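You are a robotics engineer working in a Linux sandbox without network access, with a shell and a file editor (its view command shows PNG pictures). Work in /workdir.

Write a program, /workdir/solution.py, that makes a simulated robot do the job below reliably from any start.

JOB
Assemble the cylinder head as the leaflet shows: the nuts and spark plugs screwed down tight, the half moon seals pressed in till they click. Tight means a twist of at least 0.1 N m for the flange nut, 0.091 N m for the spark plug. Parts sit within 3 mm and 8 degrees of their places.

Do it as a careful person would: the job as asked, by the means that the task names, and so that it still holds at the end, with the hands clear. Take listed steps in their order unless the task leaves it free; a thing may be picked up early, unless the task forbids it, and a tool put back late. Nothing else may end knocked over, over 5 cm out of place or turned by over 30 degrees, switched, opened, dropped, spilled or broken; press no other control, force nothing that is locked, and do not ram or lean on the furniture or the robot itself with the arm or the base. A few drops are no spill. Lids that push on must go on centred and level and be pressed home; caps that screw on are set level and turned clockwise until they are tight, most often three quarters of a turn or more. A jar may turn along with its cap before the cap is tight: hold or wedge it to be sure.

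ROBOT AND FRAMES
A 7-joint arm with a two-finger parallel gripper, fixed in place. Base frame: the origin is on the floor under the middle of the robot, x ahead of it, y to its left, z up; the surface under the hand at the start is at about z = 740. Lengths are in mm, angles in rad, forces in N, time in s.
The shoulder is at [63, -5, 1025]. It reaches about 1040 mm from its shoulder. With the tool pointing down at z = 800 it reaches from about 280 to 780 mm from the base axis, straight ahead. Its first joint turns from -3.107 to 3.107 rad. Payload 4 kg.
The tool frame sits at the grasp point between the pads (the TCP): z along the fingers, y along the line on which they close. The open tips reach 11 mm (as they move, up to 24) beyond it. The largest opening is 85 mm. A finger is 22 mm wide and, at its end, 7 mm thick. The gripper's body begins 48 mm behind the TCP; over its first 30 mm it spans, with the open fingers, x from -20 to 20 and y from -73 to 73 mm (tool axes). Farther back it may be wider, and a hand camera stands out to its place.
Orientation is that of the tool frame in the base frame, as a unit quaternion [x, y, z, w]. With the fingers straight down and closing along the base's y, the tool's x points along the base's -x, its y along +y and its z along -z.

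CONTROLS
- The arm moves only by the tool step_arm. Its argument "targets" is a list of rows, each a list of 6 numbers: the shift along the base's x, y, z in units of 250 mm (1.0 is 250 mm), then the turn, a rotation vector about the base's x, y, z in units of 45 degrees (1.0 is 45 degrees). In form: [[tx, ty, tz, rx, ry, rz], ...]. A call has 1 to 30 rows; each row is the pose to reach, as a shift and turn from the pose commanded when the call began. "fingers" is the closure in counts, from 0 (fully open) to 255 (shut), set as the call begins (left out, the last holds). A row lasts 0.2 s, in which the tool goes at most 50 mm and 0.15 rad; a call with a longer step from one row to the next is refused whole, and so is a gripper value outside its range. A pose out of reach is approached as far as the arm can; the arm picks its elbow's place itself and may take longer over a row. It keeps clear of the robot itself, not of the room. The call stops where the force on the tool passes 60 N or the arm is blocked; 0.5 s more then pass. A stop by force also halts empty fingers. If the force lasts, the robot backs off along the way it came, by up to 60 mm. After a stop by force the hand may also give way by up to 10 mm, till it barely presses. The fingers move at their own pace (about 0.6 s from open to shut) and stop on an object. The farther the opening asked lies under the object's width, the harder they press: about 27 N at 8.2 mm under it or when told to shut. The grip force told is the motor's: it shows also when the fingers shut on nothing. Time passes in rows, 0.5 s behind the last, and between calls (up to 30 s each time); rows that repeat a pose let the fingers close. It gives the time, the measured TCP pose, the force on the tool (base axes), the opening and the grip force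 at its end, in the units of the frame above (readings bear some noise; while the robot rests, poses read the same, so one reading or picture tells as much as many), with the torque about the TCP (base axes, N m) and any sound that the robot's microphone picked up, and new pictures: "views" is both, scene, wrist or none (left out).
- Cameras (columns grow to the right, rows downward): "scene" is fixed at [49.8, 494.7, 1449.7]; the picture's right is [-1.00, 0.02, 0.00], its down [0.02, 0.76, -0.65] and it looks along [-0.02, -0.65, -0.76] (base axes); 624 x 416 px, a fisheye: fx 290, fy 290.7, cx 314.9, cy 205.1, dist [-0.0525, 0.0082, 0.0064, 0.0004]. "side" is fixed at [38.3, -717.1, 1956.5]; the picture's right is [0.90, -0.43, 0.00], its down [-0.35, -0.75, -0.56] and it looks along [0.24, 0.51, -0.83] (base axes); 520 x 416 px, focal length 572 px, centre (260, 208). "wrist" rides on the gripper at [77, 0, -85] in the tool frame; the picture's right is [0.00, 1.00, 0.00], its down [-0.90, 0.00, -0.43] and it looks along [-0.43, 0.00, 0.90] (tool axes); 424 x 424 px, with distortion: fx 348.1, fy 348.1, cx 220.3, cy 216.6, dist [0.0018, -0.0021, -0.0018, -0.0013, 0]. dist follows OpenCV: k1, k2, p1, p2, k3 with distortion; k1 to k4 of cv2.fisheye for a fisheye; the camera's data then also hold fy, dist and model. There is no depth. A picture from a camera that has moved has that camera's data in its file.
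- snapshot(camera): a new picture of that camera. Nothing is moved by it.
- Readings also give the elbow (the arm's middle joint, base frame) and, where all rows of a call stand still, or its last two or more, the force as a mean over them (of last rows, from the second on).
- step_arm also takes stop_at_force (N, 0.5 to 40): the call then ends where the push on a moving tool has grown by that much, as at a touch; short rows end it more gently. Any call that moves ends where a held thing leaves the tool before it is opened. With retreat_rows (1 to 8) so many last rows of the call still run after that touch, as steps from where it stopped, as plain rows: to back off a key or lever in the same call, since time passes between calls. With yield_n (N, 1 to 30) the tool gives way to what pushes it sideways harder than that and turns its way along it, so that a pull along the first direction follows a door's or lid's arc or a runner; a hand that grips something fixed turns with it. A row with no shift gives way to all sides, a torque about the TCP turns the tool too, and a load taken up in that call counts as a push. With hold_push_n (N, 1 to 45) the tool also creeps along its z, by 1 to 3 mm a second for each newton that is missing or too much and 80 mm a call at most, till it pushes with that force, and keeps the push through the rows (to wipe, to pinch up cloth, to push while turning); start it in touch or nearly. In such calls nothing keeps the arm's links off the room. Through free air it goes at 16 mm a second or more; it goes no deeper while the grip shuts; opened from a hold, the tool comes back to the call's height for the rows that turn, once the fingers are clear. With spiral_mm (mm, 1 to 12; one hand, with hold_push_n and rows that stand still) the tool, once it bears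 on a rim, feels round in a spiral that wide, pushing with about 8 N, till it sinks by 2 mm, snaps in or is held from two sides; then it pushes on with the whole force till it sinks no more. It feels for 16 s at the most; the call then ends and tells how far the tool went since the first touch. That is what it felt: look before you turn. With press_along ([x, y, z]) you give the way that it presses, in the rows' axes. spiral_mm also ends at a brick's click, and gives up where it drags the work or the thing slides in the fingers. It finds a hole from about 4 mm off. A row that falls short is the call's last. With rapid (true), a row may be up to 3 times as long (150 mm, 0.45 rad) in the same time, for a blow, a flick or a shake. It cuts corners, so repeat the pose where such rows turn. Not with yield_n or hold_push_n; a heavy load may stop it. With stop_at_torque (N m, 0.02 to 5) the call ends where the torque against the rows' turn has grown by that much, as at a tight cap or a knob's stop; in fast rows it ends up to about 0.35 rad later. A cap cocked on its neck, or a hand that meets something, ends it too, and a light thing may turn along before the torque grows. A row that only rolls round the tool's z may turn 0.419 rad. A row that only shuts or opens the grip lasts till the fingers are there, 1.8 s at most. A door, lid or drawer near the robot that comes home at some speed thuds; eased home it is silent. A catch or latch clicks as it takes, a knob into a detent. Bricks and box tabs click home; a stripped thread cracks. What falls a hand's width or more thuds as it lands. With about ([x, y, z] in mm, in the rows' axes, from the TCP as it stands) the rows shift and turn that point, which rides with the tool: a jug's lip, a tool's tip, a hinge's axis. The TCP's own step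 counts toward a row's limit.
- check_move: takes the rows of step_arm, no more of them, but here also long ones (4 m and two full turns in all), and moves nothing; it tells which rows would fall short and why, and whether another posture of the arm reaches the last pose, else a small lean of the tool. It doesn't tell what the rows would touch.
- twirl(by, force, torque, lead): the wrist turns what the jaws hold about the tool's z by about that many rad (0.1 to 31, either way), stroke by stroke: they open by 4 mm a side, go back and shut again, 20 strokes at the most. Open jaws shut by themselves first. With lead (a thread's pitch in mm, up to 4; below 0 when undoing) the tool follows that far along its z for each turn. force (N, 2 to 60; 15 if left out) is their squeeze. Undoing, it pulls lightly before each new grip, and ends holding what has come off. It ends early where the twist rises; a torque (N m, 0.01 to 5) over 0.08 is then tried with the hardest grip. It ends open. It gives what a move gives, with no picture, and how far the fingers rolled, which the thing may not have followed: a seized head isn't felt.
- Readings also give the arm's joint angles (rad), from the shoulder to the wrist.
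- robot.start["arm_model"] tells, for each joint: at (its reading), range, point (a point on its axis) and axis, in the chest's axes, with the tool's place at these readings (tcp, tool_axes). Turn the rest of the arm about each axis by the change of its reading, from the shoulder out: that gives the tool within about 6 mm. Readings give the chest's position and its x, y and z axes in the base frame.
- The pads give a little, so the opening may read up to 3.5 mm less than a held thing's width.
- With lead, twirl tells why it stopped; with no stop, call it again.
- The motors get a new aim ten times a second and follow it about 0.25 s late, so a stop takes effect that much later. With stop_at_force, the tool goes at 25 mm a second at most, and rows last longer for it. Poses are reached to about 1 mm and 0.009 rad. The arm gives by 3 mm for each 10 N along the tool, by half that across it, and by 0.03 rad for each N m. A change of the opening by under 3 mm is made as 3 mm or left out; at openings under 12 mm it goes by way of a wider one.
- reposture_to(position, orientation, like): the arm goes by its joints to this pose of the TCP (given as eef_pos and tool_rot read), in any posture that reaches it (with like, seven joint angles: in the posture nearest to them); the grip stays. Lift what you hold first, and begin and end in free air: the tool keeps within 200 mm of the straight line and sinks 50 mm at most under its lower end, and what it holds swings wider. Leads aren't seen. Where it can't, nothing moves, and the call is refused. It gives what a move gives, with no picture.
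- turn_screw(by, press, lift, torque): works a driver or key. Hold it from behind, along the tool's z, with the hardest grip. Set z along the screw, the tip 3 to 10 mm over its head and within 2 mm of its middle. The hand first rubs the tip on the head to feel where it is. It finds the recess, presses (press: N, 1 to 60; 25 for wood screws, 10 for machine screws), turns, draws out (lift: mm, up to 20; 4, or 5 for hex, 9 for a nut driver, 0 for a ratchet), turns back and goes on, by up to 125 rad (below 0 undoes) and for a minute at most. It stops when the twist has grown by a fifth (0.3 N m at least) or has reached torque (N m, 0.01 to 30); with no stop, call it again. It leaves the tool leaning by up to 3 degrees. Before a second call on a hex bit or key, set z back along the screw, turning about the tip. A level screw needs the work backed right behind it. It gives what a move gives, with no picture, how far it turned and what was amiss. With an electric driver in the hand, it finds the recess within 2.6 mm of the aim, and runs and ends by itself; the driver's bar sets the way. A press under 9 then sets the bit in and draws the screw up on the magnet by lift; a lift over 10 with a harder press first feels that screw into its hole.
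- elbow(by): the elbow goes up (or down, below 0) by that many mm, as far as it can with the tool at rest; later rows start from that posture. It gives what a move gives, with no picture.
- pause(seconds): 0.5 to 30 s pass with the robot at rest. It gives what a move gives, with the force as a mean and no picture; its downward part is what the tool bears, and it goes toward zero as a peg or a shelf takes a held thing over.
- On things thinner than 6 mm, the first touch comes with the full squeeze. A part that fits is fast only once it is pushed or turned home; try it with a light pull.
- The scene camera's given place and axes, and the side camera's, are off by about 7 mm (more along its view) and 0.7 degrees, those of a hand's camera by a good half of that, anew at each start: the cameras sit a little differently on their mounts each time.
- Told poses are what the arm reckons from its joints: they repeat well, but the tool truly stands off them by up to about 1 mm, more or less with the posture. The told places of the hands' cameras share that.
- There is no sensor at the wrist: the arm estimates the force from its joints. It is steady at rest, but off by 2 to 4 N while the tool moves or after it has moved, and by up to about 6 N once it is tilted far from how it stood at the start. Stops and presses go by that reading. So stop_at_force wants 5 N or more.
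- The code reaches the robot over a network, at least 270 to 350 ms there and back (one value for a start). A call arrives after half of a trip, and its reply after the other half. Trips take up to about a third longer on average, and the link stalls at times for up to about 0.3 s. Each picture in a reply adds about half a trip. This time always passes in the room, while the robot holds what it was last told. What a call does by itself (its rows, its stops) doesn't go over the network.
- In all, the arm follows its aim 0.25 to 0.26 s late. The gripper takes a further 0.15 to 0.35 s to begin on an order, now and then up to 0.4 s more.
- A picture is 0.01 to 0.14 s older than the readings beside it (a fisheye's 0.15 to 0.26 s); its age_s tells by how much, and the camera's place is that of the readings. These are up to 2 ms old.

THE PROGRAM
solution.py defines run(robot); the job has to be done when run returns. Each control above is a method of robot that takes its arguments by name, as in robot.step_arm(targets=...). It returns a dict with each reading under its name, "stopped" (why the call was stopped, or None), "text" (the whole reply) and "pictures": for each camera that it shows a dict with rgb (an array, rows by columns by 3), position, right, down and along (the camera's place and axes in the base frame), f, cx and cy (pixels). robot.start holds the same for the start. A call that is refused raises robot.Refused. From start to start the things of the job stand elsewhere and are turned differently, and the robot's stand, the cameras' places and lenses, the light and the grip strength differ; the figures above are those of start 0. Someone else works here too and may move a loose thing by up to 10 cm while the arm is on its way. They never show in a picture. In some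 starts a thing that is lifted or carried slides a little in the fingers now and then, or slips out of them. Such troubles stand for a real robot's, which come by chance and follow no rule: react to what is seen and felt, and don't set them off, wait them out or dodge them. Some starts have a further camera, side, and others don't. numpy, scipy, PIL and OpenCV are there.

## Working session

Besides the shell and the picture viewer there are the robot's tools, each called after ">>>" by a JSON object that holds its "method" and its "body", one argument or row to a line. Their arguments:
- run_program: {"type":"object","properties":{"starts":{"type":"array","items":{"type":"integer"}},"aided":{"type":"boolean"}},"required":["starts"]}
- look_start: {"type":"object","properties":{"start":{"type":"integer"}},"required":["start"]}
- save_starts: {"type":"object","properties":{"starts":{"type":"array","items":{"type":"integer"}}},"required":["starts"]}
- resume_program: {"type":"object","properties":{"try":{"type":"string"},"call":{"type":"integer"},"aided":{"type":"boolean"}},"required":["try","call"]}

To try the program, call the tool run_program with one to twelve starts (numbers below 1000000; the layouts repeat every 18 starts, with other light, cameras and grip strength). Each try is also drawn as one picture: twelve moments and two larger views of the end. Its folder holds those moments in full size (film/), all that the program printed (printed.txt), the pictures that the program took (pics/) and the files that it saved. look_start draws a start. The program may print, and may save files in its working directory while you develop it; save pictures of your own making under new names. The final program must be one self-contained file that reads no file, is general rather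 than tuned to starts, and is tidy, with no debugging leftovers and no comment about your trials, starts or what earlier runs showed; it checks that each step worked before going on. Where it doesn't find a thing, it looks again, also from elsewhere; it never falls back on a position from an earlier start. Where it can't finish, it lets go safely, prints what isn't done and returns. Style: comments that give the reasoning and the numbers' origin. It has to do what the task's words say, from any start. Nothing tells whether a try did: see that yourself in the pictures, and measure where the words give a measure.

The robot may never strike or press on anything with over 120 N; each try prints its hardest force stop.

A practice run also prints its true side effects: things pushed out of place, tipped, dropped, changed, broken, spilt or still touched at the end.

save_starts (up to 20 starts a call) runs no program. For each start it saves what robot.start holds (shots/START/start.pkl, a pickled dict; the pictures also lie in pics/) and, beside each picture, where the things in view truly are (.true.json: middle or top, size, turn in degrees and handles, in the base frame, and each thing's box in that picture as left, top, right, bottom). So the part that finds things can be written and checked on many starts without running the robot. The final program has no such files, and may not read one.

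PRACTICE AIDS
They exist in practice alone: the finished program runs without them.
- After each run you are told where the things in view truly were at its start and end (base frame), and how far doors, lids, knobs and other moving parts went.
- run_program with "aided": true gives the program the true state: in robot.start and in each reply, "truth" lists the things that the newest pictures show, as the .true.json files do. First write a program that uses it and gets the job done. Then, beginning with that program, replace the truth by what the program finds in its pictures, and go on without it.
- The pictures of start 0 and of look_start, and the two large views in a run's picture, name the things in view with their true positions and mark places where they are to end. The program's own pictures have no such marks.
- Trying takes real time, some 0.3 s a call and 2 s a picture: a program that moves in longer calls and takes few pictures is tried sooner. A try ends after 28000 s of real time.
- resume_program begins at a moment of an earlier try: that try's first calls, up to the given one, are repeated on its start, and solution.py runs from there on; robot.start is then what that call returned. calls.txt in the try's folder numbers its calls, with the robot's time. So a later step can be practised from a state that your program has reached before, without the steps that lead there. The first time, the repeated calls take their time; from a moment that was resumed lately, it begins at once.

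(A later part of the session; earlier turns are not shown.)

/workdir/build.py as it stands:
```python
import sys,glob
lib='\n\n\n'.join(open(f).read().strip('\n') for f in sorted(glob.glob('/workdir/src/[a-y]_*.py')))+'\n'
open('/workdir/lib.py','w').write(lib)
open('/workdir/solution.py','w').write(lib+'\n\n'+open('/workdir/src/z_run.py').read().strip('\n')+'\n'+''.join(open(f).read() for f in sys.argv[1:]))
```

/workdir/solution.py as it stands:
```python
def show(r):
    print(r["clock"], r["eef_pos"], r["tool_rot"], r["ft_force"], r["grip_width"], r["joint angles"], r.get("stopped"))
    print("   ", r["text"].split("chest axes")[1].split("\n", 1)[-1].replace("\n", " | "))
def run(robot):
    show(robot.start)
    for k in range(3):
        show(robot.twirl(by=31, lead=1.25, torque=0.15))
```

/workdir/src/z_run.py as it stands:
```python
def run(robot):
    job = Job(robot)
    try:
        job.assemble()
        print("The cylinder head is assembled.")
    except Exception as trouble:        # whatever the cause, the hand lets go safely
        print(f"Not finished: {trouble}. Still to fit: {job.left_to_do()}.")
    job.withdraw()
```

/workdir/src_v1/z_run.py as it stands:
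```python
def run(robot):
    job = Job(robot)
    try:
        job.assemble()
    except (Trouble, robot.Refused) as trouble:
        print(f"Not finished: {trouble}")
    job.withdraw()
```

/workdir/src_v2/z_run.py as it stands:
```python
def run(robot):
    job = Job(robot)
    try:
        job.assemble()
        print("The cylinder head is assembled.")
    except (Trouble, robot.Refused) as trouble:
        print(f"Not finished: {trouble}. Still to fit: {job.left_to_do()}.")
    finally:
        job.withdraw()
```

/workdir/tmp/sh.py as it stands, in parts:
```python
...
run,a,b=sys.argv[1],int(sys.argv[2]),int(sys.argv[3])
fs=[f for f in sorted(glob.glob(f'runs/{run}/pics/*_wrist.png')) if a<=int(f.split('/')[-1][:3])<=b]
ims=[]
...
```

```bash
cd /workdir && cp tmp/solution_1050.py solution.py && grep -h -B1 "twirl" runs/048_start21[1-3]/log.txt | cut -c1-230 | head -90
```

```text
#133 450s set_in 3 {'hold_push_n': 8, 'spiral_mm': 3, 'press_along': [0, 0, -1]} [-74.9 -25.4 126.3] F [-0.   1.9  2.3] w 12.9  mean force: [-0.51, -1.1, 9.72] the tool went since the first touch: [-0.3, -0.2, -0.3] stopped in row
#134 514s screw_down<fasten twirl {'by': 31.0, 'lead': 1.25, 'torque': 0.15000000000000002} [-74.8 -24.9 123.7] F [-1.   1.5 -0.2] w 21.1  mean force: [1.58, 1.08, -0.14] fingers rolled: 16.057 strokes: 6
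#135 585s screw_down<fasten twirl {'by': 31.0, 'lead': 1.25, 'torque': 0.15000000000000002} [-74.6 -24.9 120.6] F [-1.2  1.9  0.6] w 21.1  mean force: [1.81, 1.29, 0.61] fingers rolled: 15.708 strokes: 6
#136 624s screw_down<fasten twirl {'by': 28.137457194517253, 'lead': 1.25, 'torque': 0.15000000000000002} [-75.  -25.2 119.9] F [-1.2  1.8 -0.5] w 21.1  mean force: [1.64, 1.25, -0.51] fingers rolled: 5.62 strokes: 4 stopped: the 
#137 635s screw_down<fasten twirl {'by': 0.5, 'lead': 1.25, 'torque': 0.2} [-75.1 -24.7 120. ] F [-0.1  1.9 -0.2] w 21.1  mean force: [1.95, 0.33, -0.25] fingers rolled: 0.035 strokes: 2 stopped: the twist at the wrist rose to the
--
#151 686s set_in 3 {'hold_push_n': 8, 'spiral_mm': 3, 'press_along': [0, 0, -1]} [-75.   24.8 127.1] F [-2.1  1.5 -0.5] w 12.9  mean force: [-1.48, 2.82, 8.53] the tool went since the first touch: [-0.3, -0.2, -0.3] stopped in row
#152 748s screw_down<fasten twirl {'by': 31.0, 'lead': 1.25, 'torque': 0.15000000000000002} [-74.6  25.2 125.4] F [-0.1  1.3 -0.8] w 21.1  mean force: [1.21, 0.25, -0.82] fingers rolled: 15.882 strokes: 6
#153 820s screw_down<fasten twirl {'by': 31.0, 'lead': 1.25, 'torque': 0.15000000000000002} [-74.9  25.2 123.3] F [ 0.4  2.1 -0.2] w 21.1  mean force: [2.27, -0.07, -0.27] fingers rolled: 15.708 strokes: 6
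#154 867s screw_down<fasten twirl {'by': 31.0, 'lead': 1.25, 'torque': 0.15000000000000002} [-74.7  25.4 123.3] F [ 1.2  0.3 -1.5] w 21.1  mean force: [0.5, -1.36, -1.62] fingers rolled: 6.301 strokes: 5 stopped: the twist at the 
#155 879s screw_down<fasten twirl {'by': 0.5, 'lead': 1.25, 'torque': 0.2} [-74.8  25.2 123.4] F [ 1.4  2.5 -0.2] w 20.4  mean force: [2.48, -1.3, -0.29] fingers rolled: 0.035 strokes: 2 stopped: the twist at the wrist rose to the
--
#168 922s set_in 3 {'hold_push_n': 8, 'spiral_mm': 3, 'press_along': [0, 0, -1]} [ 74.7 -24.6 126.5] F [-1.   3.7 -0.2] w 12.9  mean force: [2.1, 2.4, 7.22] the tool went since the first touch: [-0.6, 1.0, 0.0] stopped in row 3: i
#169 984s screw_down<fasten twirl {'by': 31.0, 'lead': 1.25, 'torque': 0.15000000000000002} [ 74.7 -25.  124.3] F [0.4 1.5 1.1] w 21.1  mean force: [1.4, -0.39, 1.15] fingers rolled: 16.232 strokes: 6
#170 1055s screw_down<fasten twirl {'by': 31.0, 'lead': 1.25, 'torque': 0.15000000000000002} [ 75.4 -24.5 121.7] F [-1.2 -0.   0.8] w 21.1  mean force: [-0.09, 0.82, 0.56] fingers rolled: 15.708 strokes: 6
#171 1093s screw_down<fasten twirl {'by': 31.0, 'lead': 1.25, 'torque': 0.15000000000000002} [ 75.3 -24.6 120.9] F [ 0.3 -2.  -1.6] w 21.1  mean force: [-1.91, -0.49, -1.71] fingers rolled: 5.62 strokes: 4 stopped: the twist at th
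#172 1105s screw_down<fasten twirl {'by': 0.5, 'lead': 1.25, 'torque': 0.2} [ 75.2 -24.6 121. ] F [-0.3  1.4 -3. ] w 21.1  mean force: [1.56, 0.44, -3.04] fingers rolled: 0.035 strokes: 2 stopped: the twist at the wrist rose to th
--
#186 1155s set_in 3 {'hold_push_n': 8, 'spiral_mm': 3, 'press_along': [0, 0, -1]} [ 75.   25.3 126.9] F [-1.7  2.2  0.7] w 12.9  mean force: [0.37, 1.53, 8.91] the tool went since the first touch: [-0.3, 0.1, -0.3] stopped in row 
#187 1218s screw_down<fasten twirl {'by': 31.0, 'lead': 1.25, 'torque': 0.15000000000000002} [ 75.1  25.4 125.7] F [-0.6  0.1 -0.6] w 21.1  mean force: [0.12, 0.67, -0.46] fingers rolled: 16.057 strokes: 6
#188 1289s screw_down<fasten twirl {'by': 31.0, 'lead': 1.25, 'torque': 0.15000000000000002} [ 75.2  25.3 123.5] F [-1.7  3.3 -1.9] w 21.1  mean force: [3.12, 1.95, -1.85] fingers rolled: 15.708 strokes: 6
#189 1327s screw_down<fasten twirl {'by': 31.0, 'lead': 1.25, 'torque': 0.15000000000000002} [ 75.3  25.  123. ] F [0.5 0.3 0.2] w 20.4  mean force: [0.41, -0.54, 0.26] fingers rolled: 5.62 strokes: 4 stopped: the twist at the wri
#190 1339s screw_down<fasten twirl {'by': 0.5, 'lead': 1.25, 'torque': 0.2} [ 75.   25.2 123. ] F [ 1.2 -0.6 -0.4] w 21.1  mean force: [-0.47, -1.4, -0.44] fingers rolled: 0.035 strokes: 2 stopped: the twist at the wrist rose to t
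--
#269 1577s set_in 7 {'stop_at_force': 6} [-60.  -86.   90.5] F [-0.6  2.1  0.5] w 10.4  stopped in row 7: the force on the tool changed by as much as was asked
#270 1641s screw_down<fasten twirl {'by': 31.0, 'lead': 1.25, 'torque': 0.1365} [-59.8 -86.3  86.9] F [ 0.3  2.8 -0.5] w 15.9  mean force: [2.89, 0.3, -0.42] fingers rolled: 16.93 strokes: 6
#271 1692s screw_down<fasten twirl {'by': 25.84038748697114, 'lead': 1.25, 'torque': 0.1365} [-59.8 -86.3  85.5] F [ 1.3  2.2 -0.9] w 17.0  mean force: [2.22, -1.01, -0.78] fingers rolled: 8.133 strokes: 5 stopped: the twist at th
#272 1699s screw_down<fasten twirl {'by': 0.5, 'lead': 1.25, 'torque': 0.182} [-60.  -86.1  85.4] F [ 1.7  2.9 -0.7] w 15.9  mean force: [2.8, -1.75, -0.52] fingers rolled: 0.506 strokes: 1
--
#284 1739s set_in 7 {'stop_at_force': 6} [ 60.2 -86.   90.5] F [ 2.6  1.  -0.7] w 10.4  stopped in row 7: the force on the tool changed by as much as was asked
#285 1802s screw_down<fasten twirl {'by': 31.0, 'lead': 1.25, 'torque': 0.1365} [ 61.  -85.3  88.2] F [ 0.6  2.5 -1.6] w 15.9  mean force: [2.39, -0.39, -1.6] fingers rolled: 16.406 strokes: 6
#286 1853s screw_down<fasten twirl {'by': 31.0, 'lead': 1.25, 'torque': 0.1365} [ 60.8 -86.4  86.4] F [1.2 3.4 1.8] w 17.0  mean force: [3.67, -0.78, 1.83] fingers rolled: 8.762 strokes: 5 stopped: the twist at the wrist rose to t
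#287 1860s screw_down<fasten twirl {'by': 0.5, 'lead': 1.25, 'torque': 0.182} [ 61.1 -86.   86.3] F [-0.8  2.4 -1.6] w 15.9  mean force: [1.89, 1.57, -1.57] fingers rolled: 0.506 strokes: 1
--
#152 520s set_in 3 {'hold_push_n': 8, 'spiral_mm': 3, 'press_along': [0, 0, -1]} [-75.5 -25.1 127.3] F [0.2 1.1 0.6] w 12.9  mean force: [-0.89, -1.32, 8.21] the tool went since the first touch: [-0.2, -0.5, -0.3] stopped in row 3
#153 582s screw_down<fasten twirl {'by': 31.0, 'lead': 1.25, 'torque': 0.15000000000000002} [-75.2 -25.1 126.6] F [1.6 0.3 0.9] w 21.3  mean force: [1.51, -0.85, 0.85] fingers rolled: 16.581 strokes: 6
#154 653s screw_down<fasten twirl {'by': 31.0, 'lead': 1.25, 'torque': 0.15000000000000002} [-75.2 -25.1 125. ] F [-0.3 -0.9  0.9] w 21.3  mean force: [-0.75, -0.66, 0.82] fingers rolled: 15.708 strokes: 6
#155 692s screw_down<fasten twirl {'by': 31.0, 'lead': 1.25, 'torque': 0.15000000000000002} [-75.1 -25.  124.9] F [ 0.5 -0.6  1.3] w 21.3  mean force: [0.12, -0.81, 1.25] fingers rolled: 5.166 strokes: 4 stopped: the twist at the 
#156 704s screw_down<fasten twirl {'by': 0.5, 'lead': 1.25, 'torque': 0.2} [-75.1 -25.7 125.4] F [ 0.4 -0.4  0.3] w 20.7  mean force: [0.03, 0.24, 1.56] fingers rolled: 0.035 strokes: 2 stopped: the twist at the wrist rose to the 
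--
#169 747s set_in 3 {'hold_push_n': 8, 'spiral_mm': 3, 'press_along': [0, 0, -1]} [-75.2  25.6 127.2] F [0.2 0.4 0.5] w 12.9  mean force: [-0.51, -1.11, 8.41] the tool went since the first touch: [-0.2, -0.4, -0.3] stopped in row 3
#170 809s screw_down<fasten twirl {'by': 31.0, 'lead': 1.25, 'torque': 0.15000000000000002} [-74.8  24.5 125. ] F [ 0.7 -0.5  1.2] w 21.3  mean force: [0.09, -0.68, 1.14] fingers rolled: 16.406 strokes: 6
#171 880s screw_down<fasten twirl {'by': 31.0, 'lead': 1.25, 'torque': 0.15000000000000002} [-74.9  25.  123.4] F [-0.3 -0.4  1.5] w 21.3  mean force: [-0.69, -0.25, 1.53] fingers rolled: 15.708 strokes: 6
#172 919s screw_down<fasten twirl {'by': 31.0, 'lead': 1.25, 'torque': 0.15000000000000002} [-75.   25.  122.6] F [1.7 2.5 0.1] w 20.4  mean force: [2.66, 1.16, 0.18] fingers rolled: 5.62 strokes: 4 stopped: the twist at the wrist
#173 930s screw_down<fasten twirl {'by': 0.5, 'lead': 1.25, 'torque': 0.2} [-74.4  24.9 122.6] F [ 0.3 -0.1 -0.2] w 21.3  mean force: [0.28, -0.3, -0.21] fingers rolled: 0.035 strokes: 2 stopped: the twist at the wrist rose to the
--
#186 971s set_in 3 {'hold_push_n': 8, 'spiral_mm': 3, 'press_along': [0, 0, -1]} [ 75.2 -25.1 127.2] F [ 0.3 -0.5  0.8] w 12.9  mean force: [-1.38, -1.86, 9.34] the tool went since the first touch: [-0.3, -0.4, -0.3] stopped in ro
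#187 1032s screw_down<fasten twirl {'by': 31.0, 'lead': 1.25, 'torque': 0.15000000000000002} [ 75.2 -25.  126.3] F [1.  0.4 0.1] w 21.3  mean force: [1.1, -0.18, 0.04] fingers rolled: 15.708 strokes: 6
#188 1103s screw_down<fasten twirl {'by': 31.0, 'lead': 1.25, 'torque': 0.15000000000000002} [ 75.5 -24.8 125.1] F [-0.5 -0.2  0.7] w 20.4  mean force: [-0.55, 0.0, 0.37] fingers rolled: 15.708 strokes: 6
#189 1150s screw_down<fasten twirl {'by': 31.0, 'lead': 1.25, 'torque': 0.15000000000000002} [ 75.2 -24.9 124.3] F [-0.3 -0.6 -0.4] w 21.3  mean force: [-0.79, -0.49, -0.05] fingers rolled: 6.301 strokes: 5 stopped: the twist at t
#190 1162s screw_down<fasten twirl {'by': 0.5, 'lead': 1.25, 'torque': 0.2} [ 75.5 -24.7 124.3] F [-2.7  0.1  1. ] w 19.9  mean force: [-2.14, 1.7, 0.92] fingers rolled: 0.035 strokes: 2 stopped: the twist at the wrist rose to the
--
#203 1208s set_in 3 {'hold_push_n': 8, 'spiral_mm': 3, 'press_along': [0, 0, -1]} [ 75.   25.5 127.1] F [-0.5 -1.6  0.5] w 12.9  mean force: [-1.81, -0.86, 8.79] the tool went since the first touch: [-0.4, -0.3, -0.3] stopped in r
#204 1269s screw_down<fasten twirl {'by': 31.0, 'lead': 1.25, 'torque': 0.15000000000000002} [ 74.8  25.1 125.5] F [-2.   0.3  1.3] w 21.3  mean force: [-1.56, 1.27, 1.41] fingers rolled: 15.533 strokes: 6
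#205 1341s screw_down<fasten twirl {'by': 31.0, 'lead': 1.25, 'torque': 0.15000000000000002} [ 74.8  25.1 123.2] F [1.3 0.  0.5] w 21.3  mean force: [0.98, -0.64, 0.37] fingers rolled: 15.708 strokes: 6
#206 1389s screw_down<fasten twirl {'by': 31.0, 'lead': 1.25, 'torque': 0.15000000000000002} [ 74.7  24.7 121.9] F [-2.2  0.1  0.7] w 21.3  mean force: [-1.67, 1.13, 0.45] fingers rolled: 6.51 strokes: 5 stopped: the twist at the 
#207 1400s screw_down<fasten twirl {'by': 0.5, 'lead': 1.25, 'torque': 0.2} [ 74.6  24.7 121.9] F [-0.6  0.1  1.3] w 21.3  mean force: [-0.64, 0.41, 1.18] fingers rolled: 0.035 strokes: 2 stopped: the twist at the wrist rose to th
--
#275 1605s set_in 7 {'stop_at_force': 6} [-59.9 -86.1  90.6] F [-0.4 -1.5  1.2] w 10.4  stopped in row 7: the force on the tool changed by as much as was asked
#276 1667s screw_down<fasten twirl {'by': 31.0, 'lead': 1.25, 'torque': 0.1365} [-60.3 -86.3  88. ] F [ 0.3 -0.8  1.5] w 16.0  mean force: [0.27, -0.35, 1.37] fingers rolled: 16.232 strokes: 6
#277 1719s screw_down<fasten twirl {'by': 30.137896691723313, 'lead': 1.25, 'torque': 0.1365} [-59.9 -85.8  87.3] F [ 0.3 -1.1  1. ] w 17.1  mean force: [-0.11, -1.09, 1.03] fingers rolled: 8.762 strokes: 5 stopped: the twist at t
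#278 1731s screw_down<fasten twirl {'by': 0.5, 'lead': 1.25, 'torque': 0.182} [-60.1 -85.7  87.3] F [ 0.6 -0.1  1.8] w 17.1  mean force: [0.42, -0.26, 1.85] fingers rolled: 0.035 strokes: 2 stopped: the twist at the wrist rose to 
--
#290 1769s set_in 7 {'stop_at_force': 6} [ 60.4 -85.5  90.9] F [ 1.  -0.4  4.1] w 10.4  stopped in row 7: the force on the tool changed by as much as was asked
#291 1831s screw_down<fasten twirl {'by': 31.0, 'lead': 1.25, 'torque': 0.1365} [ 60.4 -85.3  88.7] F [ 0.7 -2.4  2.3] w 16.0  mean force: [-0.98, -2.06, 2.19] fingers rolled: 16.406 strokes: 6
#292 1882s screw_down<fasten twirl {'by': 31.0, 'lead': 1.25, 'torque': 0.1365} [ 60.6 -86.   88.2] F [-0.7 -1.7  0.1] w 17.1  mean force: [-1.65, -0.98, -0.09] fingers rolled: 8.762 strokes: 5 stopped: the twist at the wrist rose
#293 1894s screw_down<fasten twirl {'by': 0.5, 'lead': 1.25, 'torque': 0.182} [ 60.5 -85.8  88.3] F [ 0.1 -1.2  2.9] w 16.0  mean force: [-0.64, -0.93, 2.99] fingers rolled: 0.035 strokes: 2 stopped: the twist at the wrist rose to
--
#185 668s set_in 3 {'hold_push_n': 8, 'spiral_mm': 3, 'press_along': [0, 0, -1]} [-74.3 -24.8 127. ] F [-1.  -0.2 -0.9] w 12.8  mean force: [-1.28, 0.59, 7.39] the tool went since the first touch: [-0.2, -0.3, -0.3] stopped in row
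#186 733s screw_down<fasten twirl {'by': 31.0, 'lead': 1.25, 'torque': 0.15000000000000002} [-74.7 -25.8 125. ] F [ 0.7 -0.8 -0. ] w 21.1  mean force: [-0.09, -1.17, 0.13] fingers rolled: 16.755 strokes: 6
#187 805s screw_down<fasten twirl {'by': 31.0, 'lead': 1.25, 'torque': 0.15000000000000002} [-74.5 -25.6 122.9] F [ 0.  -0.8 -1.3] w 21.1  mean force: [-0.64, -0.48, -1.19] fingers rolled: 15.708 strokes: 6
#188 843s screw_down<fasten twirl {'by': 31.0, 'lead': 1.25, 'torque': 0.15000000000000002} [-74.2 -25.3 122.6] F [-0.6 -1.1 -0.5] w 20.5  mean force: [-1.06, -0.38, -0.62] fingers rolled: 4.992 strokes: 4 stopped: the twist at th
#189 854s screw_down<fasten twirl {'by': 0.5, 'lead': 1.25, 'torque': 0.2} [-74.2 -25.3 122.8] F [-0.1  0.9 -0.6] w 21.1  mean force: [0.56, 0.71, -0.57] fingers rolled: 0.035 strokes: 2 stopped: the twist at the wrist rose to the
--
#212 926s set_in 3 {'hold_push_n': 8, 'spiral_mm': 3, 'press_along': [0, 0, -1]} [-74.7  24.8 127.1] F [-0.6 -0.4 -0.1] w 12.8  mean force: [-1.17, -0.25, 7.38] the tool went since the first touch: [-0.3, -0.1, -0.3] stopped in ro
#213 989s screw_down<fasten twirl {'by': 31.0, 'lead': 1.25, 'torque': 0.15000000000000002} [-74.7  25.2 124.5] F [-0.4  0.1 -1.5] w 21.1  mean force: [-0.34, 0.46, -1.57] fingers rolled: 16.406 strokes: 6
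#214 1059s screw_down<fasten twirl {'by': 31.0, 'lead': 1.25, 'torque': 0.15000000000000002} [-74.7  25.2 122.2] F [ 0.1  1.  -2.4] w 21.1  mean force: [0.82, 0.68, -2.35] fingers rolled: 15.708 strokes: 6
#215 1098s screw_down<fasten twirl {'by': 31.0, 'lead': 1.25, 'torque': 0.15000000000000002} [-74.5  25.2 121.3] F [ 0.1  0.7 -0.4] w 20.5  mean force: [0.57, 0.48, -0.45] fingers rolled: 5.62 strokes: 4 stopped: the twist at the 
#216 1110s screw_down<fasten twirl {'by': 0.5, 'lead': 1.25, 'torque': 0.2} [-74.3  25.  121.3] F [-1.9 -0.4  0.1] w 21.1  mean force: [-1.61, 1.25, 0.11] fingers rolled: 0.035 strokes: 2 stopped: the twist at the wrist rose to th
--
#229 1150s set_in 3 {'hold_push_n': 8, 'spiral_mm': 3, 'press_along': [0, 0, -1]} [ 74.8 -25.3 127.4] F [-0.5 -2.5  0.2] w 12.8  mean force: [-3.32, -0.99, 5.48] the tool went since the first touch: [-0.5, -0.3, -0.2] stopped in r
#230 1213s screw_down<fasten twirl {'by': 31.0, 'lead': 1.25, 'torque': 0.15000000000000002} [ 74.9 -25.3 125.4] F [-0.8 -1.2 -1.9] w 21.1  mean force: [-1.36, -0.43, -1.93] fingers rolled: 15.882 strokes: 6
#231 1283s screw_down<fasten twirl {'by': 31.0, 'lead': 1.25, 'torque': 0.15000000000000002} [ 75.  -25.3 122.6] F [-0.1  0.4 -0.7] w 21.1  mean force: [0.03, 0.4, -0.67] fingers rolled: 15.708 strokes: 6
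#232 1322s screw_down<fasten twirl {'by': 31.0, 'lead': 1.25, 'torque': 0.15000000000000002} [ 75.4 -25.  121.4] F [-1.1  1.9  1.2] w 20.5  mean force: [0.54, 2.18, 1.2] fingers rolled: 5.62 strokes: 4 stopped: the twist at the wr
#233 1334s screw_down<fasten twirl {'by': 0.5, 'lead': 1.25, 'torque': 0.2} [ 75.3 -25.2 121.4] F [-1.6  0.9  0.7] w 21.1  mean force: [-0.4, 1.85, 0.51] fingers rolled: 0.035 strokes: 2 stopped: the twist at the wrist rose to the
--
#247 1382s set_in 3 {'hold_push_n': 8, 'spiral_mm': 3, 'press_along': [0, 0, -1]} [ 75.9  25.9 127.5] F [-1.7 -0.1  1.5] w 12.8  mean force: [-1.68, 0.65, 7.91] the tool went since the first touch: [-0.6, 0.0, -0.4] stopped in row
#248 1444s screw_down<fasten twirl {'by': 31.0, 'lead': 1.25, 'torque': 0.15000000000000002} [ 75.8  25.8 125.7] F [-1.9 -0.9  0.5] w 21.1  mean force: [-1.93, 0.76, 0.41] fingers rolled: 15.708 strokes: 6
#249 1515s screw_down<fasten twirl {'by': 31.0, 'lead': 1.25, 'torque': 0.15000000000000002} [ 75.6  25.1 123.3] F [-0.4 -0.1 -0.1] w 21.1  mean force: [-0.47, 0.21, -0.15] fingers rolled: 15.708 strokes: 6
#250 1563s screw_down<fasten twirl {'by': 31.0, 'lead': 1.25, 'torque': 0.15000000000000002} [ 75.5  25.  122.5] F [ 0.3  0.  -0.3] w 21.1  mean force: [0.35, -0.06, -0.24] fingers rolled: 6.301 strokes: 5 stopped: the twist at th
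```

```bash
cd /workdir && ./py build.py && cmp solution.py tmp/solution_1050.py && echo same
```

```text
same
```

>>> {"method": "run_program", "body": {
  "starts": [1020,1021,1022,1023,1024,1025]
}}

```text
start 1020: the program ran to its end; ended at 2009 s after 317 calls; force stops 0; side effects: none; picture: runs/052_start1020/film.png
truly, at the start (base frame, mm): cylinder head middle [341.0, 354.0, 803.0], turned -45.0 degrees; bucket tappet middle [86.0, 573.0, 761.0], turned -47.0 degrees; bucket tappet middle [145.0, 529.0, 761.0], turned 7.0 degrees; bucket tappet middle [133.0, 617.0, 761.0], turned -47.0 degrees; bucket tappet middle [181.0, 566.0, 761.0], turned -47.0 degrees; camshaft middle [520.0, 187.0, 781.0], turned 45.0 degrees; cam bearing cap middle [585.0, -13.0, 749.0], turned -119.0 degrees; cam bearing cap middle [632.0, 67.0, 755.0], turned -130.0 degrees; flange nut middle [567.0, 110.0, 754.0], turned -145.0 degrees; flange nut middle [546.0, -54.0, 745.0], turned -25.0 degrees; flange nut middle [522.0, 374.0, 745.0], turned -109.0 degrees; flange nut middle [449.0, 16.0, 745.0], turned -89.0 degrees; spark plug middle [32.0, 521.0, 782.0], turned -47.0 degrees; spark plug middle [80.0, 470.0, 782.0], turned -47.0 degrees; half moon seal middle [217.0, 708.0, 750.0], turned -25.0 degrees; half moon seal middle [158.0, 346.0, 749.0], turned -121.0 degrees
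truly, at the end (base frame, mm): cylinder head middle [341.0, 354.0, 803.0], turned -45.0 degrees; bucket tappet middle [324.0, 404.0, 813.0], turned 16.0 degrees; bucket tappet middle [285.0, 443.0, 813.0], turned 75.0 degrees; bucket tappet middle [391.0, 338.0, 813.0], turned 172.0 degrees; bucket tappet middle [431.0, 298.0, 813.0], turned -169.0 degrees; camshaft middle [358.0, 371.0, 838.0], turned 135.0 degrees; cam bearing cap middle [411.0, 318.0, 847.0], turned 135.0 degrees; cam bearing cap middle [304.0, 424.0, 847.0], turned -44.0 degrees; flange nut middle [287.0, 406.0, 862.0], turned -91.0 degrees; flange nut middle [322.0, 441.0, 862.0], turned 29.0 degrees; flange nut middle [429.0, 336.0, 862.0], turned -153.0 degrees; flange nut middle [394.0, 300.0, 862.0], turned -91.0 degrees; spark plug middle [255.0, 352.0, 827.0], turned -75.0 degrees; spark plug middle [340.0, 268.0, 827.0], turned -74.0 degrees; half moon seal middle [465.0, 265.0, 830.0], turned 135.0 degrees; half moon seal middle [250.0, 477.0, 830.0], turned 135.0 degrees
Trying again: the tappet slipped out of the jaws.
The cylinder head is assembled.

start 1021: the program ran to its end; ended at 1893 s after 293 calls; force stops 0; side effects: none; picture: runs/052_start1021/film.png
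truly, at the start (base frame, mm): cylinder head middle [437.0, -59.0, 803.0], turned -85.0 degrees; bucket tappet middle [411.0, 291.0, 761.0], turned -95.0 degrees; bucket tappet middle [404.0, 221.0, 761.0], turned -95.0 degrees; bucket tappet middle [454.0, 283.0, 761.0], turned 5.0 degrees; bucket tappet middle [469.0, 215.0, 761.0], turned -95.0 degrees; camshaft middle [450.0, -285.0, 781.0], turned 0.0 degrees; cam bearing cap middle [496.0, -506.0, 749.0], turned 109.0 degrees; cam bearing cap middle [392.0, -369.0, 758.0], turned 93.0 degrees; flange nut middle [450.0, -350.0, 754.0], turned -120.0 degrees; flange nut middle [595.0, -463.0, 745.0], turned 7.0 degrees; flange nut middle [551.0, -351.0, 754.0], turned 6.0 degrees; flange nut middle [280.0, -349.0, 745.0], turned 161.0 degrees; spark plug middle [336.0, 297.0, 782.0], turned -95.0 degrees; spark plug middle [329.0, 228.0, 782.0], turned -95.0 degrees; half moon seal middle [514.0, 141.0, 749.0], turned -157.0 degrees; half moon seal middle [489.0, 351.0, 749.0], turned -160.0 degrees
truly, at the end (base frame, mm): cylinder head middle [437.0, -59.0, 803.0], turned -85.0 degrees; bucket tappet middle [452.0, 46.0, 813.0], turned -29.0 degrees; bucket tappet middle [457.0, -10.0, 813.0], turned 146.0 degrees; bucket tappet middle [469.0, -160.0, 813.0], turned -117.0 degrees; bucket tappet middle [465.0, -103.0, 813.0], turned 144.0 degrees; camshaft middle [461.0, -56.0, 838.0], turned 95.0 degrees; cam bearing cap middle [467.0, -132.0, 847.0], turned 95.0 degrees; cam bearing cap middle [455.0, 18.0, 847.0], turned 95.0 degrees; flange nut middle [430.0, 16.0, 862.0], turned -134.0 degrees; flange nut middle [442.0, -134.0, 862.0], turned 47.0 degrees; flange nut middle [479.0, 20.0, 862.0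], turned -13.0 degrees; flange nut middle [492.0, -130.0, 862.0], turned 165.0 degrees; spark plug middle [370.0, -4.0, 827.0], turned -146.0 degrees; spark plug middle [380.0, -124.0, 827.0], turned -175.0 degrees; half moon seal middle [473.0, -207.0, 830.0], turned 94.0 degrees; half moon seal middle [448.0, 93.0, 830.0], turned -86.0 degrees
The cylinder head is assembled.

start 1022: the program ran to its end; ended at 2053 s after 336 calls; force stops 0; side effects: none; picture: runs/052_start1022/film.png
truly, at the start (base frame, mm): cylinder head middle [380.0, 401.0, 803.0], turned -34.0 degrees; bucket tappet middle [115.0, 594.0, 761.0], turned -47.0 degrees; bucket tappet middle [156.0, 572.0, 761.0], turned 118.0 degrees; bucket tappet middle [162.0, 639.0, 761.0], turned -47.0 degrees; bucket tappet middle [210.0, 588.0, 761.0], turned -47.0 degrees; camshaft middle [526.0, 210.0, 781.0], turned 45.0 degrees; cam bearing cap middle [361.0, 211.0, 749.0], turned 22.0 degrees; cam bearing cap middle [784.0, 147.0, 749.0], turned 85.0 degrees; flange nut middle [587.0, 178.0, 754.0], turned -45.0 degrees; flange nut middle [706.0, 215.0, 754.0], turned 48.0 degrees; flange nut middle [462.0, 64.0, 749.0], turned 66.0 degrees; flange nut middle [585.0, 98.0, 754.0], turned 170.0 degrees; spark plug middle [60.0, 542.0, 782.0], turned -47.0 degrees; spark plug middle [108.0, 492.0, 782.0], turned -47.0 degrees; half moon seal middle [61.0, 605.0, 758.0], turned -147.0 degrees; half moon seal middle [167.0, 393.0, 749.0], turned 177.0 degrees
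truly, at the end (base frame, mm): cylinder head middle [380.0, 401.0, 803.0], turned -34.0 degrees; bucket tappet middle [433.0, 396.0, 813.0], turned -79.0 degrees; bucket tappet middle [480.0, 365.0, 813.0], turned 14.0 degrees; bucket tappet middle [308.0, 479.0, 813.0], turned 23.0 degrees; bucket tappet middle [354.0, 447.0, 813.0], turned 27.0 degrees; camshaft middle [394.0, 421.0, 838.0], turned 146.0 degrees; cam bearing cap middle [331.0, 463.0, 847.0], turned 146.0 degrees; cam bearing cap middle [456.0, 380.0, 847.0], turned 147.0 degrees; flange nut middle [470.0, 401.0, 862.0], turned -86.0 degrees; flange nut middle [317.0, 442.0, 862.0], turned 100.0 degrees; flange nut middle [345.0, 484.0, 862.0], turned -141.0 degrees; flange nut middle [442.0, 359.0, 862.0], turned 160.0 degrees; spark plug middle [396.0, 317.0, 827.0], turned -93.0 degrees; spark plug middle [296.0, 383.0, 827.0], turned -62.0 degrees; half moon seal middle [268.0, 505.0, 830.0], turned 147.0 degrees; half moon seal middle [520.0, 338.0, 830.0], turned 146.0 degrees
Trying again: the tappet slipped out of the jaws.
Trying again: the flange nut slipped out of the jaws.
The cylinder head is assembled.

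start 1023: the program ran to its end; ended at 2047 s after 348 calls; force stops 0; side effects: none; picture: runs/052_start1023/film.png
truly, at the start (base frame, mm): cylinder head middle [439.0, 294.0, 803.0], turned -47.0 degrees; bucket tappet middle [214.0, 527.0, 761.0], turned -100.0 degrees; bucket tappet middle [240.0, 488.0, 761.0], turned -45.0 degrees; bucket tappet middle [237.0, 583.0, 761.0], turned -45.0 degrees; bucket tappet middle [286.0, 534.0, 761.0], turned -45.0 degrees; camshaft middle [624.0, 151.0, 781.0], turned 47.0 degrees; cam bearing cap middle [677.0, -41.0, 749.0], turned 65.0 degrees; cam bearing cap middle [765.0, 129.0, 758.0], turned -134.0 degrees; flange nut middle [706.0, 134.0, 754.0], turned 133.0 degrees; flange nut middle [427.0, 123.0, 745.0], turned 137.0 degrees; flange nut middle [619.0, 27.0, 754.0], turned 57.0 degrees; flange nut middle [859.0, 175.0, 745.0], turned -70.0 degrees; spark plug middle [138.0, 484.0, 782.0], turned -45.0 degrees; spark plug middle [187.0, 435.0, 782.0], turned -45.0 degrees; half moon seal middle [213.0, 353.0, 749.0], turned 22.0 degrees; half moon seal middle [489.0, 461.0, 749.0], turned -129.0 degrees
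truly, at the end (base frame, mm): cylinder head middle [439.0, 294.0, 803.0], turned -47.0 degrees; bucket tappet middle [425.0, 345.0, 813.0], turned -57.0 degrees; bucket tappet middle [526.0, 235.0, 813.0], turned -156.0 degrees; bucket tappet middle [387.0, 387.0, 813.0], turned 9.0 degrees; bucket tappet middle [489.0, 276.0, 813.0], turned 179.0 degrees; camshaft middle [456.0, 311.0, 838.0], turned 133.0 degrees; cam bearing cap middle [406.0, 366.0, 847.0], turned 133.0 degrees; cam bearing cap middle [507.0, 256.0, 847.0], turned 133.0 degrees; flange nut middle [489.0, 238.0, 862.0], turned 146.0 degrees; flange nut middle [526.0, 272.0, 862.0], turned 85.0 degrees; flange nut middle [424.0, 383.0, 862.0], turned 84.0 degrees; flange nut middle [387.0, 349.0, 862.0], turned -154.0 degrees; spark plug middle [353.0, 296.0, 827.0], turned -77.0 degrees; spark plug middle [434.0, 208.0, 827.0], turned -79.0 degrees; half moon seal middle [354.0, 422.0, 830.0], turned -47.0 degrees; half moon seal middle [559.0, 199.0, 830.0], turned -47.0 degrees
Trying again: the tappet slipped out of the jaws.
Trying again: the flange nut slipped out of the jaws.
Trying again: the half moon seal slipped out of the jaws.
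Trying again: the half moon seal slipped out of the jaws.
The cylinder head is assembled.

start 1024: the program ran to its end; ended at 1615 s after 620 calls; force stops 0; side effects: none; picture: runs/052_start1024/film.png
truly, at the start (base frame, mm): cylinder head middle [512.0, 277.0, 803.0], turned -44.0 degrees; bucket tappet middle [226.0, 502.0, 761.0], turned -45.0 degrees; bucket tappet middle [276.0, 453.0, 761.0], turned -45.0 degrees; bucket tappet middle [301.0, 538.0, 761.0], turned -141.0 degrees; bucket tappet middle [322.0, 499.0, 761.0], turned -45.0 degrees; camshaft middle [661.0, 117.0, 781.0], turned 45.0 degrees; cam bearing cap middle [438.0, 132.0, 749.0], turned 95.0 degrees; cam bearing cap middle [905.0, 172.0, 749.0], turned 136.0 degrees; flange nut middle [725.0, 65.0, 754.0], turned -153.0 degrees; flange nut middle [553.0, -29.0, 745.0], turned 12.0 degrees; flange nut middle [785.0, -39.0, 745.0], turned 55.0 degrees; flange nut middle [626.0, 327.0, 745.0], turned -56.0 degrees; spark plug middle [173.0, 449.0, 782.0], turned -45.0 degrees; spark plug middle [223.0, 400.0, 782.0], turned -45.0 degrees; half moon seal middle [204.0, 578.0, 749.0], turned 145.0 degrees; half moon seal middle [185.0, 344.0, 749.0], turned 4.0 degrees
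truly, at the end (base frame, mm): cylinder head middle [512.0, 277.0, 803.0], turned -44.0 degrees; bucket tappet middle [562.0, 262.0, 813.0], turned -162.0 degrees; bucket tappet middle [454.0, 366.0, 813.0], turned -155.0 degrees; bucket tappet middle [495.0, 327.0, 813.0], turned 98.0 degrees; bucket tappet middle [603.0, 223.0, 813.0], turned -149.0 degrees; camshaft middle [528.0, 295.0, 838.0], turned 136.0 degrees; cam bearing cap middle [582.0, 243.0, 847.0], turned -44.0 degrees; cam bearing cap middle [475.0, 347.0, 847.0], turned -44.0 degrees; flange nut middle [725.0, 65.0, 754.0], turned -153.0 degrees; flange nut middle [553.0, -29.0, 745.0], turned 12.0 degrees; flange nut middle [785.0, -39.0, 745.0], turned 55.0 degrees; flange nut middle [291.0, 483.0, 756.0], turned -110.0 degrees; spark plug middle [173.0, 449.0, 782.0], turned -45.0 degrees; spark plug middle [223.0, 400.0, 782.0], turned -45.0 degrees; half moon seal middle [204.0, 578.0, 749.0], turned 145.0 degrees; half moon seal middle [185.0, 344.0, 749.0], turned 4.0 degrees
Trying again: the tappet slipped out of the jaws.
Trying again: the jaws did not shut on the tappet as they should.
Trying again: the flange nut slipped out of the jaws.
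Trying again: a flange nut won't stand upright.
Trying again: a flange nut won't stand upright.
Trying again: a flange nut won't stand upright.
Trying again: a flange nut won't stand upright.
Trying again: a flange nut won't stand upright.
Trying again: a flange nut won't stand upright.
Trying again: a flange nut won't stand upright.
Trying again: a flange nut won't stand upright.
Trying again: a flange nut won't stand upright.
Trying again: a flange nut won't stand upright.
Trying again: a flange nut won't stand upright.
Not finished: the flange nut could not be fitted. Still to fit: 4 x flange nut, 2 x half moon seal, 2 x spark plug.

start 1025: the program ran to its end; ended at 1902 s after 304 calls; force stops 0; side effects: none; picture: runs/052_start1025/film.png
truly, at the start (base frame, mm): cylinder head middle [375.0, -184.0, 803.0], turned -82.0 degrees; bucket tappet middle [355.0, 138.0, 761.0], turned 163.0 degrees; bucket tappet middle [369.0, 74.0, 761.0], turned -85.0 degrees; bucket tappet middle [427.0, 150.0, 761.0], turned -85.0 degrees; bucket tappet middle [426.0, 75.0, 761.0], turned 132.0 degrees; camshaft middle [400.0, -435.0, 781.0], turned 0.0 degrees; cam bearing cap middle [233.0, -311.0, 749.0], turned -1.0 degrees; cam bearing cap middle [450.0, -636.0, 749.0], turned 135.0 degrees; flange nut middle [420.0, -500.0, 754.0], turned -90.0 degrees; flange nut middle [519.0, -573.0, 754.0], turned -64.0 degrees; flange nut middle [276.0, -533.0, 754.0], turned -159.0 degrees; flange nut middle [368.0, -557.0, 754.0], turned 37.0 degrees; spark plug middle [288.0, 137.0, 782.0], turned -85.0 degrees; spark plug middle [295.0, 67.0, 782.0], turned -85.0 degrees; half moon seal middle [411.0, 219.0, 748.0], turned 153.0 degrees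; half moon seal middle [532.0, 231.0, 749.0], turned 173.0 degrees
truly, at the end (base frame, mm): cylinder head middle [375.0, -184.0, 803.0], turned -82.0 degrees; bucket tappet middle [405.0, -228.0, 813.0], turned 53.0 degrees; bucket tappet middle [385.0, -78.0, 813.0], turned -179.0 degrees; bucket tappet middle [392.0, -134.0, 813.0], turned 170.0 degrees; bucket tappet middle [413.0, -283.0, 813.0], turned 33.0 degrees; camshaft middle [399.0, -180.0, 838.0], turned 98.0 degrees; cam bearing cap middle [389.0, -106.0, 847.0], turned -82.0 degrees; cam bearing cap middle [410.0, -255.0, 847.0], turned 98.0 degrees; flange nut middle [363.0, -110.0, 862.0], turned -69.0 degrees; flange nut middle [434.0, -251.0, 862.0], turned -10.0 degrees; flange nut middle [384.0, -258.0, 862.0], turned -129.0 degrees; flange nut middle [413.0, -103.0, 862.0], turned 50.0 degrees; spark plug middle [305.0, -133.0, 827.0], turned -142.0 degrees; spark plug middle [322.0, -252.0, 827.0], turned -142.0 degrees; half moon seal middle [378.0, -31.0, 830.0], turned 98.0 degrees; half moon seal middle [420.0, -330.0, 830.0], turned 98.0 degrees
The cylinder head is assembled.
```

View /workdir/runs/052_start1024/film.png

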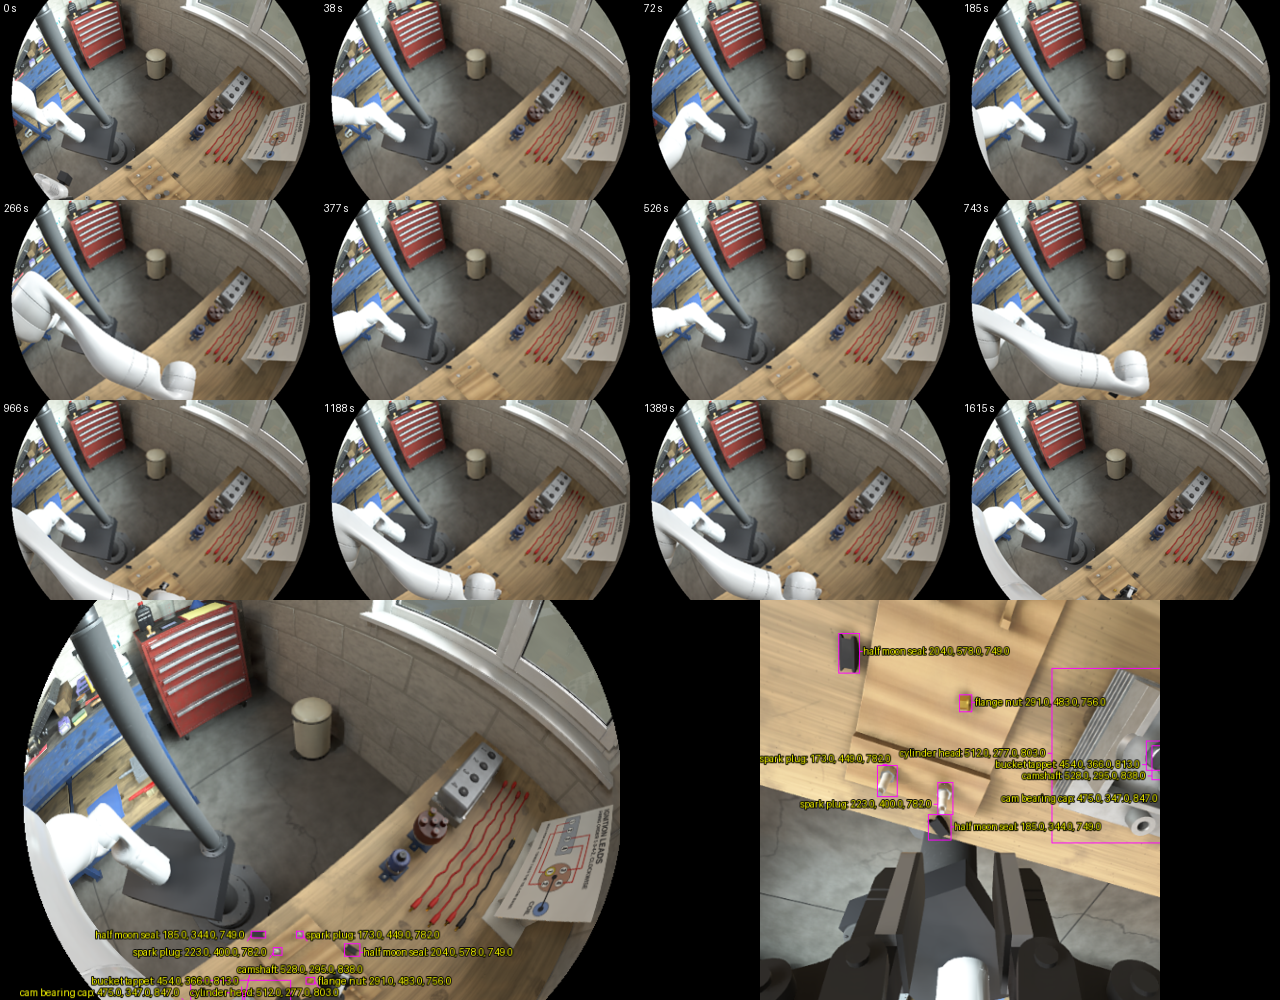

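```bash
cd /workdir && cat tmp/sh.py; cat tmp/v.py; ls runs/052_start1024/pics/*wrist.png | sed 's/.*\///; s/_wrist.png//' | tr '\n' ' '; echo; sed -n 150,260p runs/052_start1024/calls.txt | tr '\n' ';'
```

```text
import sys,glob,cv2,numpy as np
run,a,b=sys.argv[1],int(sys.argv[2]),int(sys.argv[3])
fs=[f for f in sorted(glob.glob(f'runs/{run}/pics/*_wrist.png')) if a<=int(f.split('/')[-1][:3])<=b]
ims=[]
for f in fs:
    im=cv2.resize(cv2.imread(f),(320,320),interpolation=cv2.INTER_AREA); cv2.putText(im,f.split('/')[-1][:3],(4,16),0,.55,(0,0,255),2); ims.append(im)
while len(ims)%5: ims.append(np.zeros_like(ims[0]))
cv2.imwrite('tmp/a.png',np.vstack([np.hstack(ims[i:i+5]) for i in range(0,len(ims),5)]))
import sys; sys.path.insert(0,'exp')
from dev import *
from PIL import Image
run=sys.argv[1]; ims=[]
for n in map(int,sys.argv[2:]):
    r,v=rec(run,n); ims.append(draw(v,[(t.shape,t.T) for t in things(r)],z=2))
Image.fromarray(np.hstack(ims)).save('tmp/a.png')
000 004 005 007 008 010 011 013 014 016 017 019 020 022 024 025 027 028 030 032 033 035 036 038 039 042 044 051 052 054 055 056 059 061 068 069 070 072 073 076 078 084 085 086 088 089 091 094 096 097 098 100 101 103 107 108 109 110 111 114 116 122 123 124 125 127 128 129 130 131 134 136 142 143 144 145 146 147 149 150 151 153 161 162 163 165 168 173 174 175 177 178 180 182 188 189 190 191 192 193 195 196 197 200 204 205 206 207 210 212 219 220 221 224 230 231 232 234 241 242 243 245 252 253 254 257 263 264 265 267 273 274 276 278 284 285 286 288 296 297 298 300 306 307 308 310 317 318 319 321 327 328 329 331 339 340 341 343 349 350 351 353 360 361 362 364 370 371 372 374 382 383 384 386 392 393 394 396 402 403 405 407 413 414 415 417 424 425 426 429 435 436 437 439 445 446 447 449 455 457 458 460 467 468 469 471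 477 478 479 481 488 489 490 492 498 499 500 502 509 510 511 514 520 521 522 524 530 531 532 534 540 541 542 545 552 553 554 556 562 563 564 566 572 573 574 577 583 584 585 587 594 595 596 598 604 605 606 608 615 616 617 619 625 626 627 629 636 637 638 640 647 648 649 651 657 658 659 661 667 668 669 671 
150 505.1 s step_arm;151 507.3 s step_arm;152 511.7 s step_arm;153 516.2 s step_arm;154 520.1 s step_arm;155 522.7 s step_arm;156 526.5 s step_arm;157 529.4 s step_arm;158 534.7 s step_arm;159 558.1 s step_arm;160 560.9 s step_arm;161 562.3 s step_arm;162 564.0 s step_arm;163 567.8 s step_arm;164 569.3 s step_arm;165 571.1 s step_arm;166 576.3 s step_arm;167 578.7 s step_arm;168 582.3 s step_arm;169 600.4 s step_arm;170 602.5 s step_arm;171 605.3 s step_arm;172 606.7 s step_arm;173 608.3 s step_arm;174 615.3 s step_arm;175 616.5 s step_arm;176 619.3 s step_arm;177 620.7 s step_arm;178 622.3 s step_arm;179 624.1 s step_arm;180 627.8 s step_arm;181 631.8 s step_arm;182 634.6 s step_arm;183 636.1 s step_arm;184 637.7 s step_arm;185 639.2 s step_arm;186 641.8 s step_arm;187 643.1 s step_arm;188 644.7 s step_arm;189 646.7 s step_arm;190 650.3 s step_arm;191 654.7 s step_arm;192 657.5 s step_arm;193 659.4 s step_arm;194 661.0 s step_arm;195 662.5 s step_arm;196 665.3 s step_arm;197 666.8 s step_arm;198 668.5 s step_arm;199 670.5 s step_arm;200 674.1 s step_arm;201 678.3 s step_arm;202 681.1 s step_arm;203 682.6 s step_arm;204 684.2 s step_arm;205 685.8 s step_arm;206 688.5 s step_arm;207 689.9 s step_arm;208 691.3 s step_arm;209 692.6 s step_arm;210 694.4 s step_arm;211 698.0 s step_arm;212 702.0 s step_arm;213 704.8 s step_arm;214 706.2 s step_arm;215 707.8 s step_arm;216 709.4 s step_arm;217 712.1 s step_arm;218 713.5 s step_arm;219 714.9 s step_arm;220 716.7 s step_arm;221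 720.4 s step_arm;222 724.3 s step_arm;223 727.1 s step_arm;224 728.5 s step_arm;225 730.2 s step_arm;226 731.8 s step_arm;227 734.4 s step_arm;228 735.8 s step_arm;229 737.3 s step_arm;230 739.2 s step_arm;231 742.8 s step_arm;232 747.0 s step_arm;233 749.8 s step_arm;234 751.2 s step_arm;235 752.9 s step_arm;236 754.5 s step_arm;237 757.1 s step_arm;238 758.5 s step_arm;239 760.2 s step_arm;240 762.0 s step_arm;241 765.6 s step_arm;242 769.8 s step_arm;243 772.5 s step_arm;244 774.2 s step_arm;245 775.9 s step_arm;246 777.4 s step_arm;247 780.1 s step_arm;248 781.6 s step_arm;249 783.0 s step_arm;250 784.2 s step_arm;251 786.0 s step_arm;252 789.7 s step_arm;253 793.9 s step_arm;254 796.7 s step_arm;255 798.2 s step_arm;256 799.7 s step_arm;257 801.1 s step_arm;258 803.8 s step_arm;259 805.2 s step_arm;260 806.6 s step_arm;
```

```bash
cd /workdir && ./py tmp/sh.py 052_start1024 161 224
```

```text
(no output)
```

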